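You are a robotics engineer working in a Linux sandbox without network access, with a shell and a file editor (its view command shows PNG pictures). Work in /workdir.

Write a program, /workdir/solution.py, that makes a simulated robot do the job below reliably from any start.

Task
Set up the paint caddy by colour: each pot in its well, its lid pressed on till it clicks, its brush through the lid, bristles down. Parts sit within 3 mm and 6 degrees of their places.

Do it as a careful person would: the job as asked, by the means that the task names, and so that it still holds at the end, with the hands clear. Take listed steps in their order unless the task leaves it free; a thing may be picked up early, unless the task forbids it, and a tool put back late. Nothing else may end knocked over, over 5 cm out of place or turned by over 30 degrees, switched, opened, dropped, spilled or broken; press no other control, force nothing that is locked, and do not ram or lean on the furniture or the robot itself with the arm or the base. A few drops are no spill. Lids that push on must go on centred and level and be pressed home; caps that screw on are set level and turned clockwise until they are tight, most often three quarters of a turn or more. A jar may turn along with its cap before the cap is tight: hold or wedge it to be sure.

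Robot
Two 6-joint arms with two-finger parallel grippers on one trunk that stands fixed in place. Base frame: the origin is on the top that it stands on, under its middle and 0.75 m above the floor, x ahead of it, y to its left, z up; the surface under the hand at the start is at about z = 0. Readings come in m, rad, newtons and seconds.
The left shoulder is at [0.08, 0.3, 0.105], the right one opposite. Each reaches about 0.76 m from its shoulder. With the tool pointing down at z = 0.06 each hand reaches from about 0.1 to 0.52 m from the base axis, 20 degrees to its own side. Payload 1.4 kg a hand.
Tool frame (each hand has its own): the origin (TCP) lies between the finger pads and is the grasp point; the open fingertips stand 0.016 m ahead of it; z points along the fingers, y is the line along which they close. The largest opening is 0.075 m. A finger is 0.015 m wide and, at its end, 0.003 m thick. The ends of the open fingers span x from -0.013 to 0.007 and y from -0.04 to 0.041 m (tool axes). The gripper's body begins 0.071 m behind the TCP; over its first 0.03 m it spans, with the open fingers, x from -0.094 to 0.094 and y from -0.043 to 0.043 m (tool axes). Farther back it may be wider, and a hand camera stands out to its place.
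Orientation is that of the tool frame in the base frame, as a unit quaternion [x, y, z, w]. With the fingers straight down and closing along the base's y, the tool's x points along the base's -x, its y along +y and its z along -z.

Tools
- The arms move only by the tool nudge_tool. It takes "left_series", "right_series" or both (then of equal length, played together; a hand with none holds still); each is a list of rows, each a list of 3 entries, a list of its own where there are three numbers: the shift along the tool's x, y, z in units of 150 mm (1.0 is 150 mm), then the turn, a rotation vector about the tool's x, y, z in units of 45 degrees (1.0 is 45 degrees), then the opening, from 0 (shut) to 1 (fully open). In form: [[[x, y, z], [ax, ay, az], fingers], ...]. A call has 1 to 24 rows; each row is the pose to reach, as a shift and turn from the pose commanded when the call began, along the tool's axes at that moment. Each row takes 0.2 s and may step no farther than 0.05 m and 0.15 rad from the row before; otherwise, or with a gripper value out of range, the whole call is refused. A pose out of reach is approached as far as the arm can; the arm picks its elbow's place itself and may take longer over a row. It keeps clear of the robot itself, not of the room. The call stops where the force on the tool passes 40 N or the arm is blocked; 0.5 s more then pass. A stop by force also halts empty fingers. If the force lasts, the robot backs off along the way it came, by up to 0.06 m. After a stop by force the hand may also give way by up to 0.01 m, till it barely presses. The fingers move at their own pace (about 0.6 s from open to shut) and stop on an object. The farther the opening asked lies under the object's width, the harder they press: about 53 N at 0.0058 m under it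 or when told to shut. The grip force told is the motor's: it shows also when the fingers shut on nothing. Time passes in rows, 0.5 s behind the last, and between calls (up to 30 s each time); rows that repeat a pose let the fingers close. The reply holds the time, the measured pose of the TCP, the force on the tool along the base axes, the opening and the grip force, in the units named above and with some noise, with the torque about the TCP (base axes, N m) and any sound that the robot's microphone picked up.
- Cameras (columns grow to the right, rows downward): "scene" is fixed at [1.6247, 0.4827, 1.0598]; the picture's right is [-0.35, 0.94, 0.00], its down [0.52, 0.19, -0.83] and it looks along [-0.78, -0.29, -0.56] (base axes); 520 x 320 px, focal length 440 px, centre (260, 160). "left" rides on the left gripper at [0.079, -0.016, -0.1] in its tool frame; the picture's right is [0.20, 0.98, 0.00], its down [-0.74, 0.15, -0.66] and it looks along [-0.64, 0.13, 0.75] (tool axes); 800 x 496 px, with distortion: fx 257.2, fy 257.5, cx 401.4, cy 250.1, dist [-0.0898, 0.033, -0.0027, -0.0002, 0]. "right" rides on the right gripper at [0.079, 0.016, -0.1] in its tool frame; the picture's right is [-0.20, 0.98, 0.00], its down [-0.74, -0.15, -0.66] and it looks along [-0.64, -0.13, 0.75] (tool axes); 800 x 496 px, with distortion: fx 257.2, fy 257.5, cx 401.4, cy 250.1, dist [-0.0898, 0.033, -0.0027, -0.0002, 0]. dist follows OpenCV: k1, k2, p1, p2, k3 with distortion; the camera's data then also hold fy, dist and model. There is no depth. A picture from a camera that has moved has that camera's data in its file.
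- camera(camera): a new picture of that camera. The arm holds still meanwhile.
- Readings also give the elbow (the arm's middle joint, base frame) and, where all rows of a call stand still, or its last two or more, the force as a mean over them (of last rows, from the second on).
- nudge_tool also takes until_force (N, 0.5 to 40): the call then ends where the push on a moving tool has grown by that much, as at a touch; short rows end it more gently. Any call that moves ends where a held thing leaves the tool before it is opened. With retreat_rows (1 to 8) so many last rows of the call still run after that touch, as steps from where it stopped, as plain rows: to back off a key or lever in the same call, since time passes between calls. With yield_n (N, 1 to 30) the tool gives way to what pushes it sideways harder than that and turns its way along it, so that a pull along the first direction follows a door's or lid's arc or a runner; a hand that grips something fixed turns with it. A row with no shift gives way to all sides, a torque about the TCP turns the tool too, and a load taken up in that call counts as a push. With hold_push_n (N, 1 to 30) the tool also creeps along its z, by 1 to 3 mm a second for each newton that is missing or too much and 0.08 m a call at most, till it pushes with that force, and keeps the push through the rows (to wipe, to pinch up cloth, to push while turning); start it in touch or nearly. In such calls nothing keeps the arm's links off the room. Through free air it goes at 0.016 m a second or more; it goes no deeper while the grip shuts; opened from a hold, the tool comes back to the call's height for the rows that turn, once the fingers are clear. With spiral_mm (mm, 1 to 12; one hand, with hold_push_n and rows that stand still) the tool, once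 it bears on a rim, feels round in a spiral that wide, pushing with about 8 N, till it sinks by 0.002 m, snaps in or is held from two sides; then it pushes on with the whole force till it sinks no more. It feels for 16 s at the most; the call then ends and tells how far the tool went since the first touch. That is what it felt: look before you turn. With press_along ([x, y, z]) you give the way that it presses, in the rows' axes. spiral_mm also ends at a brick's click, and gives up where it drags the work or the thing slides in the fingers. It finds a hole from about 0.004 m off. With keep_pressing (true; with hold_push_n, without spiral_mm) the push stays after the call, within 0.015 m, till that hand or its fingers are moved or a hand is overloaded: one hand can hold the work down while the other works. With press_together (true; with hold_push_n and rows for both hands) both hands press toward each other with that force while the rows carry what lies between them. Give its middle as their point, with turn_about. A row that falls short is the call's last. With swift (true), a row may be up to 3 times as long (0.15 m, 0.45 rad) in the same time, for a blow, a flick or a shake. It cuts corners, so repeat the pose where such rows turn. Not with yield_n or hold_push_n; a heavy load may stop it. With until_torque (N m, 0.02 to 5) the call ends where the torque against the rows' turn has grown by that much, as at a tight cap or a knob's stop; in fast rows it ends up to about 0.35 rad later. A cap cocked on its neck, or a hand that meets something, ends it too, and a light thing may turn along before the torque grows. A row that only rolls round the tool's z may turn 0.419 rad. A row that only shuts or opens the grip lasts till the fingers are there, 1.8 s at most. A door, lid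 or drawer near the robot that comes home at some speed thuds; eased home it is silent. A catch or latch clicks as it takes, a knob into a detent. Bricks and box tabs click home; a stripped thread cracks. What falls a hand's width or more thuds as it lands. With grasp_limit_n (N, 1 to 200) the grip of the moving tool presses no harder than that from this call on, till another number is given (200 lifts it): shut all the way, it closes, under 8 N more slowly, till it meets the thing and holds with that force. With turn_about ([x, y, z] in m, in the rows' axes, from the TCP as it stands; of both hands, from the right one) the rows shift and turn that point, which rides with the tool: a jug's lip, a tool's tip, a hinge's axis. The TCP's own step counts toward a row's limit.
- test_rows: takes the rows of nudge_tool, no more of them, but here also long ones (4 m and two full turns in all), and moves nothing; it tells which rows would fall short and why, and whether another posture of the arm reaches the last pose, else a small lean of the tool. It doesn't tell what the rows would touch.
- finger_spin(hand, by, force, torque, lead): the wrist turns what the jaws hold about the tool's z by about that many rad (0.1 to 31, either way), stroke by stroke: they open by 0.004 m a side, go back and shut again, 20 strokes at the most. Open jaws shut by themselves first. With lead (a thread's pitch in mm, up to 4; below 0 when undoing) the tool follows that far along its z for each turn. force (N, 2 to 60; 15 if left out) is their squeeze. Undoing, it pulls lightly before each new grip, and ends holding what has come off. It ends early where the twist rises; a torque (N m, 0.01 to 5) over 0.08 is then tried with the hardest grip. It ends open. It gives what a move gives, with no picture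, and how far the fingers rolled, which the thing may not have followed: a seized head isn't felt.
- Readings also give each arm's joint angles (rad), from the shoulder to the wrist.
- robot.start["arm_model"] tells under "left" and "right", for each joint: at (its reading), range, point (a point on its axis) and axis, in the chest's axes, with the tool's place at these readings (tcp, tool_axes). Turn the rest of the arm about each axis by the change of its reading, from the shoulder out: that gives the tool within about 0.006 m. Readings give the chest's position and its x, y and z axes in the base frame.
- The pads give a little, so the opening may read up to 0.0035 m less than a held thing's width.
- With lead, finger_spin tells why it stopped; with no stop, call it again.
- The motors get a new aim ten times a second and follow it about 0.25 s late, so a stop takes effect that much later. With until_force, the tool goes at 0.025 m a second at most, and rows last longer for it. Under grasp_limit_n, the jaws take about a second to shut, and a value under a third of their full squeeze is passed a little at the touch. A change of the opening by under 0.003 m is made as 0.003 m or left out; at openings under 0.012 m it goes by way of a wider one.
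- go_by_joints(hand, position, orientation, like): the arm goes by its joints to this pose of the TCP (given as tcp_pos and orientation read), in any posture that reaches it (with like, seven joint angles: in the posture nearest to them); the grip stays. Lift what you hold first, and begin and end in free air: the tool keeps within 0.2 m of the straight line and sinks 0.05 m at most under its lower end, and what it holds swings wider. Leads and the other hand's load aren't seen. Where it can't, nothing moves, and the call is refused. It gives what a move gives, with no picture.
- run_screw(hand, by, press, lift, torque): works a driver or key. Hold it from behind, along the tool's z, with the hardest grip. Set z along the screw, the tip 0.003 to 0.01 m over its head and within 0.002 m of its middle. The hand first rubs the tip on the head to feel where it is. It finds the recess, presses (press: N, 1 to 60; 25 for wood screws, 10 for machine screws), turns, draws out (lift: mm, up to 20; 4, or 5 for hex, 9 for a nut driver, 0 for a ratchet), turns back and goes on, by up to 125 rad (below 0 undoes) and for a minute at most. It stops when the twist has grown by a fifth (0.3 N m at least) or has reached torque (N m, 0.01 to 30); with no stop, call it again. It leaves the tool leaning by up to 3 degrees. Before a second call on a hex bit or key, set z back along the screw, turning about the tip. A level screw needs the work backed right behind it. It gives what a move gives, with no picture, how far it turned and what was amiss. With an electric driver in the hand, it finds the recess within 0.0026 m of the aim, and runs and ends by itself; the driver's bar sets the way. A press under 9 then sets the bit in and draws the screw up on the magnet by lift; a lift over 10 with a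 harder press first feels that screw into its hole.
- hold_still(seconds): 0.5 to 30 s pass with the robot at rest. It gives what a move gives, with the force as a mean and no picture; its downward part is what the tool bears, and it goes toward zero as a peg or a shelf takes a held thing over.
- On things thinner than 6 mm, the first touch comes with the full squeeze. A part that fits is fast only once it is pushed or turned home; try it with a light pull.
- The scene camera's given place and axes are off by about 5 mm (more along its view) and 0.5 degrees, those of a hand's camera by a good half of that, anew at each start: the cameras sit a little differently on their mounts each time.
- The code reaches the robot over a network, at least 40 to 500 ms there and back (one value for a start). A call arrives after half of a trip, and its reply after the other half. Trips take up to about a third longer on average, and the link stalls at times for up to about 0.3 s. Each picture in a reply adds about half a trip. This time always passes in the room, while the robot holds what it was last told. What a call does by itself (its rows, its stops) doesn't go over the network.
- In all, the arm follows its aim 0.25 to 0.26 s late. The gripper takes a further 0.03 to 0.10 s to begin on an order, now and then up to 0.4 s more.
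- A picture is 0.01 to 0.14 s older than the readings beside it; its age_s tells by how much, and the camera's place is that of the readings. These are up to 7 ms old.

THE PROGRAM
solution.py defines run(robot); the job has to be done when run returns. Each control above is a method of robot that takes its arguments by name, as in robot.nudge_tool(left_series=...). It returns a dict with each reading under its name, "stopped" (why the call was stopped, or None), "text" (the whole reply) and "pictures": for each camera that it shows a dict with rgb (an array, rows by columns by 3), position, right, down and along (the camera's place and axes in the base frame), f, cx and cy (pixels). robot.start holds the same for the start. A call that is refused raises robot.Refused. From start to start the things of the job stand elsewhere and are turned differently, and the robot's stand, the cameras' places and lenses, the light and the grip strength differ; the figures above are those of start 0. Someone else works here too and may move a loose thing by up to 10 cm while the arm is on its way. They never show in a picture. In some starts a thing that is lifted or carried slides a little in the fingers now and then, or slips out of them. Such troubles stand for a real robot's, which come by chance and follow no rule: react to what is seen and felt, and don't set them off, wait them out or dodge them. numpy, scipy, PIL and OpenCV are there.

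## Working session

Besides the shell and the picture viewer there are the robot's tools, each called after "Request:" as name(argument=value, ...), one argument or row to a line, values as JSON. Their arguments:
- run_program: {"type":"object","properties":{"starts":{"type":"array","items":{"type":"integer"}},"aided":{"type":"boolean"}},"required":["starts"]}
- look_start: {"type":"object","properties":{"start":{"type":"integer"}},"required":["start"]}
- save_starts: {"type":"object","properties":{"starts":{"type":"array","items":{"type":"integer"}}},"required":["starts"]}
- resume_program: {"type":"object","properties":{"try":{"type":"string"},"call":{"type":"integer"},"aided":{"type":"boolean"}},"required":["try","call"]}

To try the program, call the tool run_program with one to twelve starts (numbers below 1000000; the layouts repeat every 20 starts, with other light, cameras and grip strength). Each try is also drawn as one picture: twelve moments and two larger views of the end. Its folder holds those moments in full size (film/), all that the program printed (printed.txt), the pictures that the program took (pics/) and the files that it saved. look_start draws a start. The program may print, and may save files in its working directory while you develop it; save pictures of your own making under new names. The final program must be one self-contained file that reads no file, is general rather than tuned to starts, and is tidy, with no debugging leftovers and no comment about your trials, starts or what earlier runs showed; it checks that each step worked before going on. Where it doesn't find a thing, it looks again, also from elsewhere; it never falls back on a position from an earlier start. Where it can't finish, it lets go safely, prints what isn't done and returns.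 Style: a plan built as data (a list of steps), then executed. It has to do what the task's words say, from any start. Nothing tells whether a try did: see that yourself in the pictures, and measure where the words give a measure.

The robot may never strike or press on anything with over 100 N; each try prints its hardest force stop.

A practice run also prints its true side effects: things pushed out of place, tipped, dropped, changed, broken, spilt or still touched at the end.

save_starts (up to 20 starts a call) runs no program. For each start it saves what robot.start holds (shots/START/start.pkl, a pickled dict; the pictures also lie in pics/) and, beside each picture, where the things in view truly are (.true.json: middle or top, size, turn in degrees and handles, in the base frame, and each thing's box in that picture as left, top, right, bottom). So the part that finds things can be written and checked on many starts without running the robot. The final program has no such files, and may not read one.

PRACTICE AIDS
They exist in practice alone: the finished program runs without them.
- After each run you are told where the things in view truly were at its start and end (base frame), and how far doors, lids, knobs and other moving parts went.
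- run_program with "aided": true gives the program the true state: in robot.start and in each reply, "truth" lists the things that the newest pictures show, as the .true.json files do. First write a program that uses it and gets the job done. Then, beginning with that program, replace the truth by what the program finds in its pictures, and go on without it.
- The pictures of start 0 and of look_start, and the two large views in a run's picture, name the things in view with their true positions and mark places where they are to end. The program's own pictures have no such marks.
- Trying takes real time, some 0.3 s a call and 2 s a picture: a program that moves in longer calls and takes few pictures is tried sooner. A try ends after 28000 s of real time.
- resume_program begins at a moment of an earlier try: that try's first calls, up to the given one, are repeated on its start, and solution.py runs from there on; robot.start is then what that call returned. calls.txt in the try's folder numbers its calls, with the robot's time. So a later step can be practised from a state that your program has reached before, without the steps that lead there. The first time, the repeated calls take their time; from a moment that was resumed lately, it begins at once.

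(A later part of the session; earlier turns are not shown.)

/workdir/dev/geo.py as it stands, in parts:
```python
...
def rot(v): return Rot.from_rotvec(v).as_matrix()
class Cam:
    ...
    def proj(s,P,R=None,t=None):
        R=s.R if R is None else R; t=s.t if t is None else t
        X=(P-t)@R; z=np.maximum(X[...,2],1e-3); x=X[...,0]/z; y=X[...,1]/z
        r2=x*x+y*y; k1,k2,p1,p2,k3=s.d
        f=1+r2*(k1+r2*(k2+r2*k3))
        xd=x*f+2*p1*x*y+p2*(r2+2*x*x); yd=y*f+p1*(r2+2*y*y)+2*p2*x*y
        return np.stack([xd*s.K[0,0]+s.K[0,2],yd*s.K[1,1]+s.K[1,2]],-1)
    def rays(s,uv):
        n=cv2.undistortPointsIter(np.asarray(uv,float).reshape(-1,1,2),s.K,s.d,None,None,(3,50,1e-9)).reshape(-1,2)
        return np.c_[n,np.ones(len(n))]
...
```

View /workdir/v2.png

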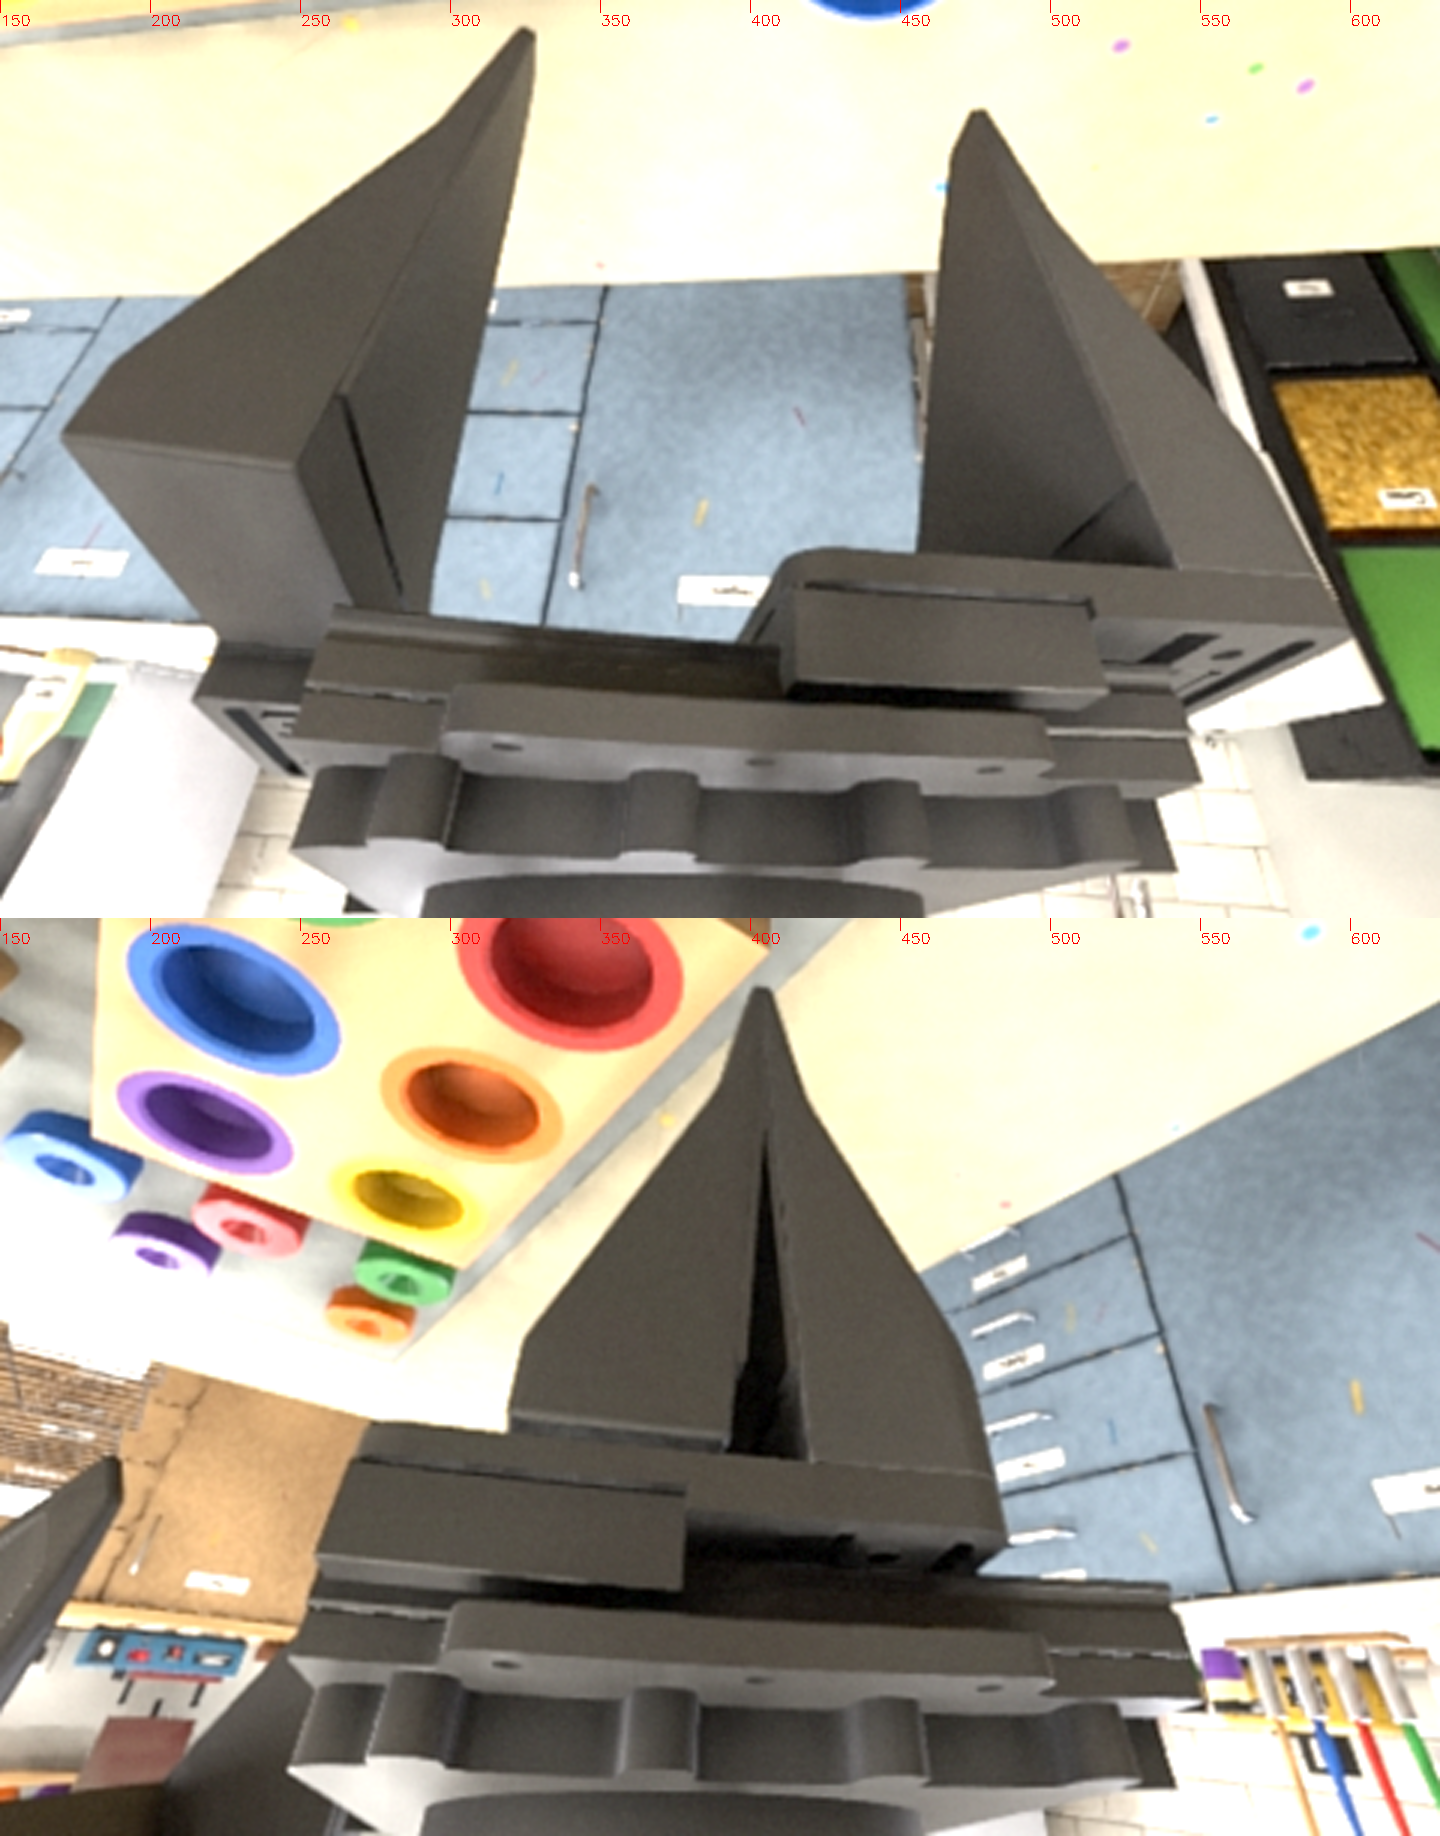

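```bash
cd /workdir/dev; python3 - <<'E'
from geo import *
st,log=pickle.load(open('../runs/004_start7/log.pkl','rb'))
c=Cam(st['pictures']['left'])
Rc=rot(np.radians([-34.37,-27.9,74.65])); tc=np.array([.079,-.016,-.1])
def px(u,v,k): return [(u+.5)/3-.5+150,(v-918*k+.5)/3-.5+190]
for n,a,b,sg in [('tipL',(527,29),(758,987),-1),('tipR',(979,110),(766,987),1),('kneeL',(440,122),(718,1090),-1),('kneeR',(1053,220),(808,1100),1),('shL',(120,357),(527,1335),-1),('shR',(1262,452),(955,1335),1),('baseL',(64,437),(510,1412),-1),('baseLi',(298,468),(727,1440),-1),('baseR',(1322,578),(992,1475),1),('baseRi',(1178,568),(812,1462),1),('plateR',(1350,635),(1007,1543),1),('block',(1105,692),(684,1590),1)]:
    r1=Rc@c.rays([px(*a,0)])[0]; r2=Rc@c.rays([px(*b,1)])[0]
    s,res,_,_=np.linalg.lstsq(np.c_[r1,-r2],np.array([0,sg*.0375,0]),rcond=None)
    print(n,((tc+r1*s[0])*1000).round(1),np.sqrt(res).round(4))
E
cd ../runs/004_start7; tail -n 25 calls.txt | head -3; python3 - <<'E'
import cv2, numpy as np
i=cv2.imread('pics/038_right.png');j=cv2.imread('pics/042_right.png');k=cv2.imread('pics/046_right.png')
cv2.imwrite('/workdir/v.png',np.hstack([cv2.resize((255*np.clip(a[140:380,360:560]/160.,0,1)**0.8).astype(np.uint8),None,fx=2.6,fy=2.6,interpolation=cv2.INTER_CUBIC) for a in (i,j,k)])[::-1,::-1])
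E
```

```text
tipL [ 11.4 -38.9   7.4] [0.]
tipR [11.4 37.4  7.1] [0.0004]
kneeL [ 11.6 -44.5 -19. ] [0.0008]
kneeR [ 11.3  43.2 -18.8] [0.0001]
shL [ 11.9 -61.6 -59.9] [0.0004]
shR [ 14.5  55.9 -57.4] [0.0006]
baseL [ 11.7 -61.5 -68. ] [0.0001]
baseLi [ 12.  -42.1 -68.2] [0.0004]
baseR [ 11.7  58.5 -70.1] [0.0002]
baseRi [ 12.4  40.6 -70.2] [0.]
plateR [ 11.   59.  -75.3] [0.0005]
block [ 10.2  30.  -80.9] [0.]
40 52.4 s camera
41 55.5 s nudge_tool
42 57.6 s nudge_tool
```

View /workdir/v.png

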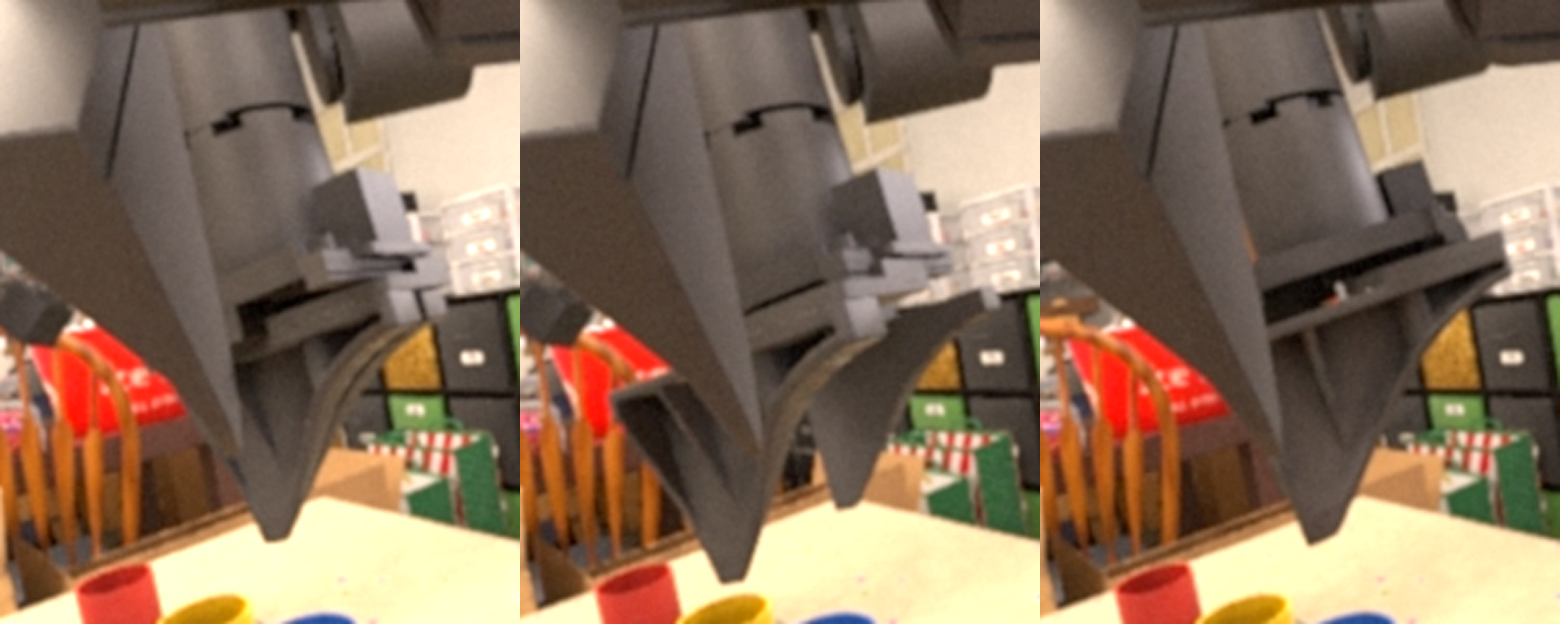

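```bash
cd /workdir
cd dev; python3 - <<'E'
from geo import *
from scipy.ndimage import map_coordinates
Rc={'left':rot(np.radians([-34.37,-27.9,74.65])),'right':rot(np.radians([-29.55,-36.17,96.8]))}
tiles=[]
for s in range(20):
    st=pickle.load(open(f'../shots/{s}/start.pkl','rb'))
    for h in ['left','right']:
        c=Cam(st['pictures'][h]); R=Rot.from_quat(st[h+'_orientation']).as_matrix(); p=np.array(st[h+'_tcp_pos'])
        if s<4: print(h,(R.T@(c.t-p)*1000).round(1),np.degrees(Rot.from_matrix(R.T@c.R).as_rotvec()).round(2))
        for sg in (-1,1):
            u=c.proj(p+R@np.array([.007,sg*.039,.016])); x,y=np.round(u).astype(int)
            t=cv2.resize(c.rgb[y-16:y+24,x-20:x+20,::-1],None,fx=4,fy=4,interpolation=cv2.INTER_CUBIC); cv2.circle(t,(82,66),2,(255,255,255),-1); tiles.append(t)
cv2.imwrite('../v.png',np.vstack([np.hstack(tiles[i*10:i*10+10]) for i in range(4)]))
st,log=pickle.load(open('../runs/004_start7/log.pkl','rb'))
im=[l[4]['pictures']['left']['rgb'] for l in log if l[0]=='cam' and l[1]=='left']
a=cv2.resize(im[4][30:330,100:700,::-1],None,fx=8/3,fy=8/3,interpolation=cv2.INTER_CUBIC)
cv2.imwrite('../v.png',np.vstack([cv2.imread('../v.png'),a]))
E
```

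```text
left [ 79.4 -16.5 -99.1] [-34.37 -28.04  74.7 ]
right [  78.7   16.3 -100.5] [-29.59 -36.22  96.78]
left [ 78.4 -15.3 -99. ] [-34.3  -27.93  74.76]
right [  78.5   16.1 -100.7] [-29.43 -36.15  96.86]
left [ 79.2 -15.8 -99.4] [-34.3  -28.03  74.65]
right [  78.6   16.3 -100.6] [-29.4  -36.24  96.78]
left [ 79.4 -17.  -99. ] [-34.31 -27.93  74.71]
right [  78.2   16.3 -100.6] [-29.38 -36.28  96.89]
```

View /workdir/v.png

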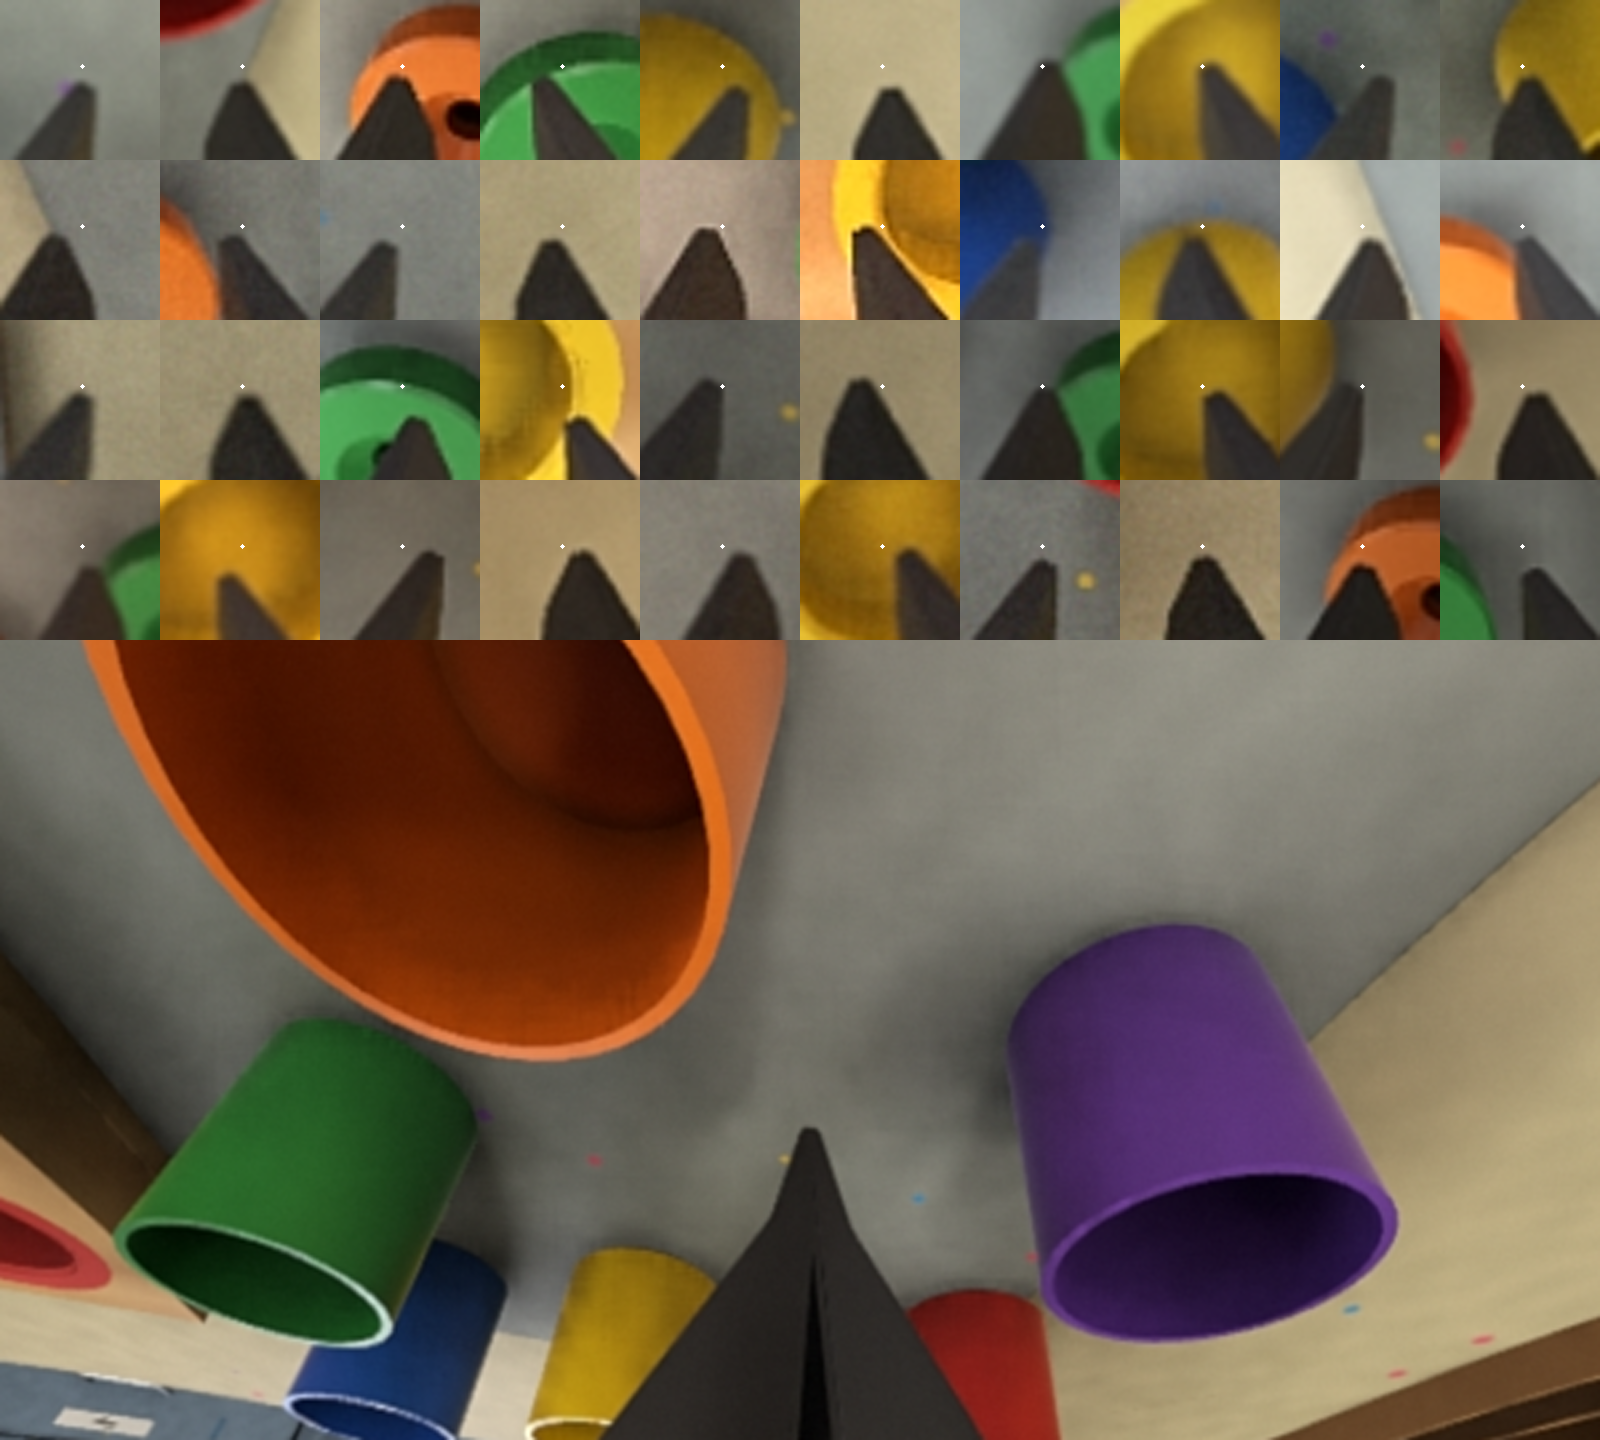

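```bash
cd /workdir/dev; cat > mount.py <<'E'
from geo import *
from scipy.optimize import minimize
S=[pickle.load(open(f'../shots/{s}/start.pkl','rb')) for s in range(20)]
NOM={}
for h in ['left','right']:
    L=[]
    for st in S:
        c=Cam(st['pictures'][h]); R=Rot.from_quat(st[h+'_orientation']).as_matrix(); p=np.array(st[h+'_tcp_pos'])
        L.append(np.r_[R.T@(c.t-p),Rot.from_matrix(R.T@c.R).as_rotvec()])
    NOM[h]=np.mean(L,0); print(h,NOM[h].round(4),np.std(L,0).round(4))
c=Cam(S[7]['pictures']['left']); Rc=rot(NOM['left'][3:]); tc=np.array([.079,-.016,-.1])+[-.0046,.00075,.0088]
def px(u,v): return [(u+.5)/3-.5+150,(v+.5)/3-.5+190]
for sg,pts in [(-1,[(535,40),(534,75),(515,180),(480,360),(432,600)]),(1,[(970,112),(952,155),(944,230),(930,400),(918,545)])]:
    for u in pts:
        r=Rc@c.rays([px(*u)])[0]; print(sg,((tc+r*(sg*.0375-tc[1])/r[1])*1000).round(1))
for u in [(520,30),(440,122),(120,357),(64,437),(986,111),(1053,220),(1262,452)]:
    r=Rc@c.rays([px(*u)])[0]; print(((tc+r*(.007-tc[0])/r[0])*1000).round(1))
E
python3 mount.py
```

```text
left [ 0.0787 -0.0161 -0.099  -0.5989 -0.4883  1.3038] [0.0009 0.0007 0.0008 0.0012 0.0014 0.0012]
right [ 0.0787  0.0163 -0.1004 -0.5148 -0.6324  1.6895] [0.0002 0.0002 0.0002 0.0013 0.0016 0.0014]
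-1 [  3.6 -37.5  18.5]
-1 [ -3.3 -37.5  18.4]
-1 [-15.3 -37.5   4.8]
-1 [-31.9 -37.5 -19.6]
-1 [-48.7 -37.5 -50.2]
1 [ 4.8 37.5 17.9]
1 [-4.4 37.5 17. ]
1 [-13.6  37.5   6.8]
1 [-31.8  37.5 -16.8]
1 [-46.   37.5 -36.2]
[  7.  -39.2  15.3]
[  7.  -43.9 -10.2]
[  7.  -61.2 -51. ]
[  7.  -61.  -59.2]
[ 7.  39.  15.6]
[  7.   43.4 -10.4]
[  7.   59.7 -46.6]
```

```bash
cd /workdir/dev; python3 - <<'E'
from geo import *
st,log=pickle.load(open('../runs/004_start7/log.pkl','rb'))
last=None
for l in log:
    if l[0]!='cam': last=l[4]; continue
    h=l[1]; c=Cam(l[4]['pictures'][h]); R=Rot.from_quat(last[h+'_orientation']).as_matrix(); p=np.array(last[h+'_tcp_pos'])
    print(h,(R.T@(c.t-p)*1000).round(1),Rot.from_matrix(R.T@c.R).as_rotvec().round(4),last[h+'_finger_gap'],p,last[h+'_ft_force'],l[4]['pictures'][h]['age_s'])
for s in range(8):
    st=pickle.load(open(f'../shots/{s}/start.pkl','rb')); h='left'
    c=Cam(st['pictures'][h]); R=Rot.from_quat(st[h+'_orientation']).as_matrix(); p=np.array(st[h+'_tcp_pos']); m=st['arm_model'][h]
    print(s,(R.T@(c.t-p)*1000).round(1),((np.array(m['tcp'])+st['chest position']-p)*1000).round(1),st['chest position'])
E
cat > mount2.py <<'E'
exec(open('mount.py').read().split("c=Cam(S[7]")[0])
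EDGES=[[(7,1.6,15.5),(7,6.2,-10.3)],[(7,6.2,-10.3),(7,22.4,-47)],[(-4.5,0,16),(-31.8,0,-18)]]
def outline(g):
    P=[];T=[]
    for sg in(-1,1):
        for a,b in EDGES:
            a=np.array(a)/1000;b=np.array(b)/1000
            p=a+np.linspace(.08,.92,12)[:,None]*(b-a); p[:,1]+=g/2; p[:,1]*=sg; P.append(p); T.append(np.tile((b-a)*[1,sg,1],(12,1)))
    return np.vstack(P),np.vstack(T)
res=[];tiles=[]
for s,st in enumerate(S):
  for h in ['left','right']:
    c=Cam(st['pictures'][h]); R=rot(NOM[h][3:]); t=np.array([.079,NOM[h][1],-.1]); P,T=outline(st[h+'_finger_gap'])
    im=cv2.GaussianBlur(np.log(c.rgb.astype(np.float32)+20),(0,0),1.0)
    gx=cv2.Sobel(im,-1,1,0)/8; gy=cv2.Sobel(im,-1,0,1)/8
    d=c.proj(P+T*1e-2,R,t)-c.proj(P,R,t); n=np.c_[d[:,1],-d[:,0]]/np.linalg.norm(d,axis=1)[:,None]
    def score(D,RR=R):
        uv=c.proj(P[None]-D[:,None],RR,t).astype(np.float32)
        g=cv2.remap(gx,uv[...,0],uv[...,1],1)*n[:,:1]+cv2.remap(gy,uv[...,0],uv[...,1],1)*n[:,1:]
        return np.sqrt(np.linalg.norm(g,axis=2)).mean(1)
    best=np.zeros(3)
    for ext,k in [((6,6,15),1),((1,1,2),.2)]:
        G=np.stack(np.meshgrid(*[np.arange(-e,e+1e-6,k*(1.5 if i==2 else .75)) for i,e in enumerate(ext)]),-1).reshape(-1,3)/1000
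        D=best+G@R.T; sc=score(D); best=D[sc.argmax()]
    res.append(np.r_[best,R.T@best]); print(s,h,(best*1000).round(1),(R.T@best*1000).round(1),sc.max().round(2),end=' | ' if h=='left' else '\n')
    if s in(3,4,7):
        v=cv2.resize(c.rgb[180:380,180:580,::-1],None,fx=2,fy=2)
        for u in c.proj(P-best,R,t): cv2.circle(v,tuple(((u-180+.25)*2).round().astype(int).tolist()),1,(0,0,255),-1)
        tiles.append(v)
res=np.array(res)*1000; print(res[::2].mean(0),res[1::2].mean(0),res.std(0))
cv2.imwrite('../v.png',np.vstack([np.hstack(tiles[i*2:i*2+2]) for i in range(3)]))
E
python3 mount2.py
```

```text
right [  78.5   16.4 -100.1] [-0.515  -0.6331  1.6894] 0.075 [ 0.4173 -0.0437  0.1989] [-0.2, -0.7, 0.0] 0.044
left [ 79.6 -15.9 -99.6] [-0.6021 -0.4874  1.3027] 0.075 [0.4421 0.1011 0.1532] [-2.5, 2.0, -0.2] 0.021
right [  78.2   16.4 -100.5] [-0.5136 -0.6315  1.691 ] 0.075 [ 0.4173 -0.0435  0.1989] [0.0, -0.2, -1.1] 0.025
left [ 79.7 -16.5 -99.3] [-0.5992 -0.4882  1.303 ] 0.075 [0.4442 0.1003 0.1427] [2.4, -1.1, 0.6] 0.034
right [  78.3   16.4 -100.4] [-0.5139 -0.6314  1.6909] 0.075 [ 0.4173 -0.0434  0.199 ] [0.0, 0.3, -0.1] 0.036
left [ 79.4 -16.2 -99.2] [-0.5994 -0.4883  1.3042] 0.0 [0.4441 0.1003 0.1427] [1.7, -1.6, 0.6] 0.033
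left [ 79.5 -16.4 -99.2] [-0.6001 -0.4874  1.3018] 0.0381 [0.444  0.1001 0.1428] [1.9, -0.9, 0.4] 0.036
right [  78.6   16.4 -100.4] [-0.515  -0.6316  1.691 ] 0.0 [ 0.4222 -0.1975  0.1973] [0.5, -0.1, -0.2] 0.044
left [ 79.1 -15.4 -99.3] [-0.6002 -0.4874  1.3035] 0.0 [0.3273 0.2282 0.0514] [-0.1, 0.3, 1.4] 0.039
left [ 78.9 -15.4 -99.3] [-0.5986 -0.4854  1.3027] 0.0 [0.3278 0.2277 0.0274] [0.6, 0.2, 8.5] 0.027
left [ 78.7 -15.5 -99.5] [-0.5984 -0.486   1.3034] 0.0 [0.3276 0.2272 0.0267] [-1.8, 1.3, 16.2] 0.045
left [ 79.1 -15.8 -99.1] [-0.6008 -0.4873  1.3023] 0.0 [0.3277 0.2275 0.0262] [-2.8, 1.7, 24.2] 0.044
left [ 79.3 -15.7 -99.4] [-0.6008 -0.486   1.3029] 0.0 [0.3267 0.2277 0.0229] [-4.7, 2.0, 28.8] 0.015
0 [ 79.4 -16.5 -99.1] [ 0.2  0.1 -0.1] [0.0, -0.0, 0.105]
1 [ 78.4 -15.3 -99. ] [ 0.3 -0.1  0.2] [0.0002, 0.0, 0.1051]
2 [ 79.2 -15.8 -99.4] [-0.2 -0.2  0.3] [-0.0001, -0.0001, 0.1051]
3 [ 79.4 -17.  -99. ] [0.  0.  0.1] [-0.0, -0.0001, 0.1051]
4 [ 79.3 -16.3 -99.4] [-0.2  0.2  0.1] [-0.0002, 0.0001, 0.105]
5 [ 78.9 -17.1 -99.3] [-0.1 -0.2  0.4] [-0.0001, -0.0001, 0.1052]
6 [ 78.8 -15.3 -99.4] [ 0.   0.3 -0. ] [0.0001, 0.0001, 0.105]
7 [ 78.7 -15.6 -99.3] [0.1 0.  0.1] [0.0, 0.0001, 0.1052]
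left [ 0.0787 -0.0161 -0.099  -0.5989 -0.4883  1.3038] [0.0009 0.0007 0.0008 0.0012 0.0014 0.0012]
right [ 0.0787  0.0163 -0.1004 -0.5148 -0.6324  1.6895] [0.0002 0.0002 0.0002 0.0013 0.0016 0.0014]
0 left [ 0.9 -1.1  3.5] [-0.9 -3.1  1.9] 0.61 | 0 right [ 0.7  2.  -0.9] [ 1.9 -0.2 -1.4] 0.65
1 left [ 0.6 -0.8  3.2] [-0.7 -2.6  1.9] 0.62 | 1 right [-1.8 -1.1  1.2] [-0.7  0.7  2.2] 0.59
2 left [ 1.6 -2.  -0.5] [-1.6 -1.1 -1.7] 0.55 | 2 right [-3.1  2.2  5. ] [ 2.8 -1.3  5.5] 0.65
3 left [0.7 0.4 3.8] [ 0.5 -2.9  2.5] 0.6 | 3 right [-1.5  2.   0. ] [2.3 0.8 0.7] 0.67
4 left [-0.   1.1  4.3] [ 1.1 -2.6  3.4] 0.57 | 4 right [ 0.3 -0.6  1.1] [-0.7 -0.9  0.7] 0.65
5 left [-1.5 -1.3  3.8] [-1.6 -1.6  3.7] 0.57 | 5 right [ 2.1 -1.5  2.9] [-1.9 -3.3  1. ] 0.66
6 left [-0.7  3.1 -0.2] [2.9 1.1 0.7] 0.61 | 6 right [-1.8 -1.2  3.2] [-0.9 -0.6  3.7] 0.62
7 left [-4.2  1.1  7.1] [ 0.2 -1.4  8.2] 0.61 | 7 right [ 3.8  1.  -1.2] [ 0.2 -2.2 -3.5] 0.59
8 left [-0.4 -3.5  0.4] [-3.6 -0.6  0.1] 0.66 | 8 right [-0.4 -3.3  2.8] [-3.1 -1.   2.8] 0.64
9 left [ 0.3 -1.1  2.6] [-1.  -2.   1.6] 0.65 | 9 right [-0.5 -0.5  4. ] [-0.4 -2.2  3.4] 0.67
10 left [ 1.3  1.5 -4.2] [ 1.7  2.  -3.8] 0.57 | 10 right [-2.3 -3.8  5.9] [-3.3 -1.6  6.4] 0.65
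11 left [-1.7  2.7  1.4] [2.3 0.8 2.5] 0.64 | 11 right [-1.3 -1.6  1.1] [-1.3  0.5  1.9] 0.65
12 left [ 4.2  0.6 -4. ] [ 1.4 -0.4 -5.6] 0.59 | 12 right [-2.3 -0.7 -1.6] [-0.2  2.9  0.4] 0.63
13 left [-4.9  2.6  4.2] [1.6 1.2 6.7] 0.6 | 13 right [-3.3  1.8  3.6] [ 2.5 -0.3  4.6] 0.65
14 left [-2.9  2.5  1.2] [1.8 1.7 3.1] 0.65 | 14 right [0.6 0.5 1.2] [ 0.4 -1.3  0.4] 0.66
15 left [-4.   2.9  3. ] [2.  1.4 5.2] 0.58 | 15 right [ 0.1  1.8 -3.8] [ 1.7  2.2 -3.2] 0.64
16 left [-1.5  0.8  3.1] [ 0.5 -0.8  3.4] 0.62 | 16 right [-4.2  0.6  5. ] [ 1.4 -0.3  6.4] 0.62
17 left [ 4.9 -0.8 -3.9] [ 0.2 -1.2 -6.2] 0.62 | 17 right [ 2.1 -4.9  1. ] [-5.2 -1.4  0.1] 0.62
18 left [-6.1  0.2  6. ] [-1.   0.7  8.5] 0.61 | 18 right [-5.2 -1.9  3.7] [-0.8  1.7  6.4] 0.74
19 left [-1.5  1.7  0.2] [1.4 1.2 1.3] 0.61 | 19 right [0.8 0.2 2.8] [ 0.1 -2.5  1.6] 0.64
[-0.74407153  0.52577938  1.7522667   0.365      -0.52        1.87      ] [-0.8552685  -0.45540475  1.84879956 -0.2725     -0.5125      2.005     ] [2.48562826 1.94221837 2.78413992 1.84001996 1.60173295 3.40746882]
```

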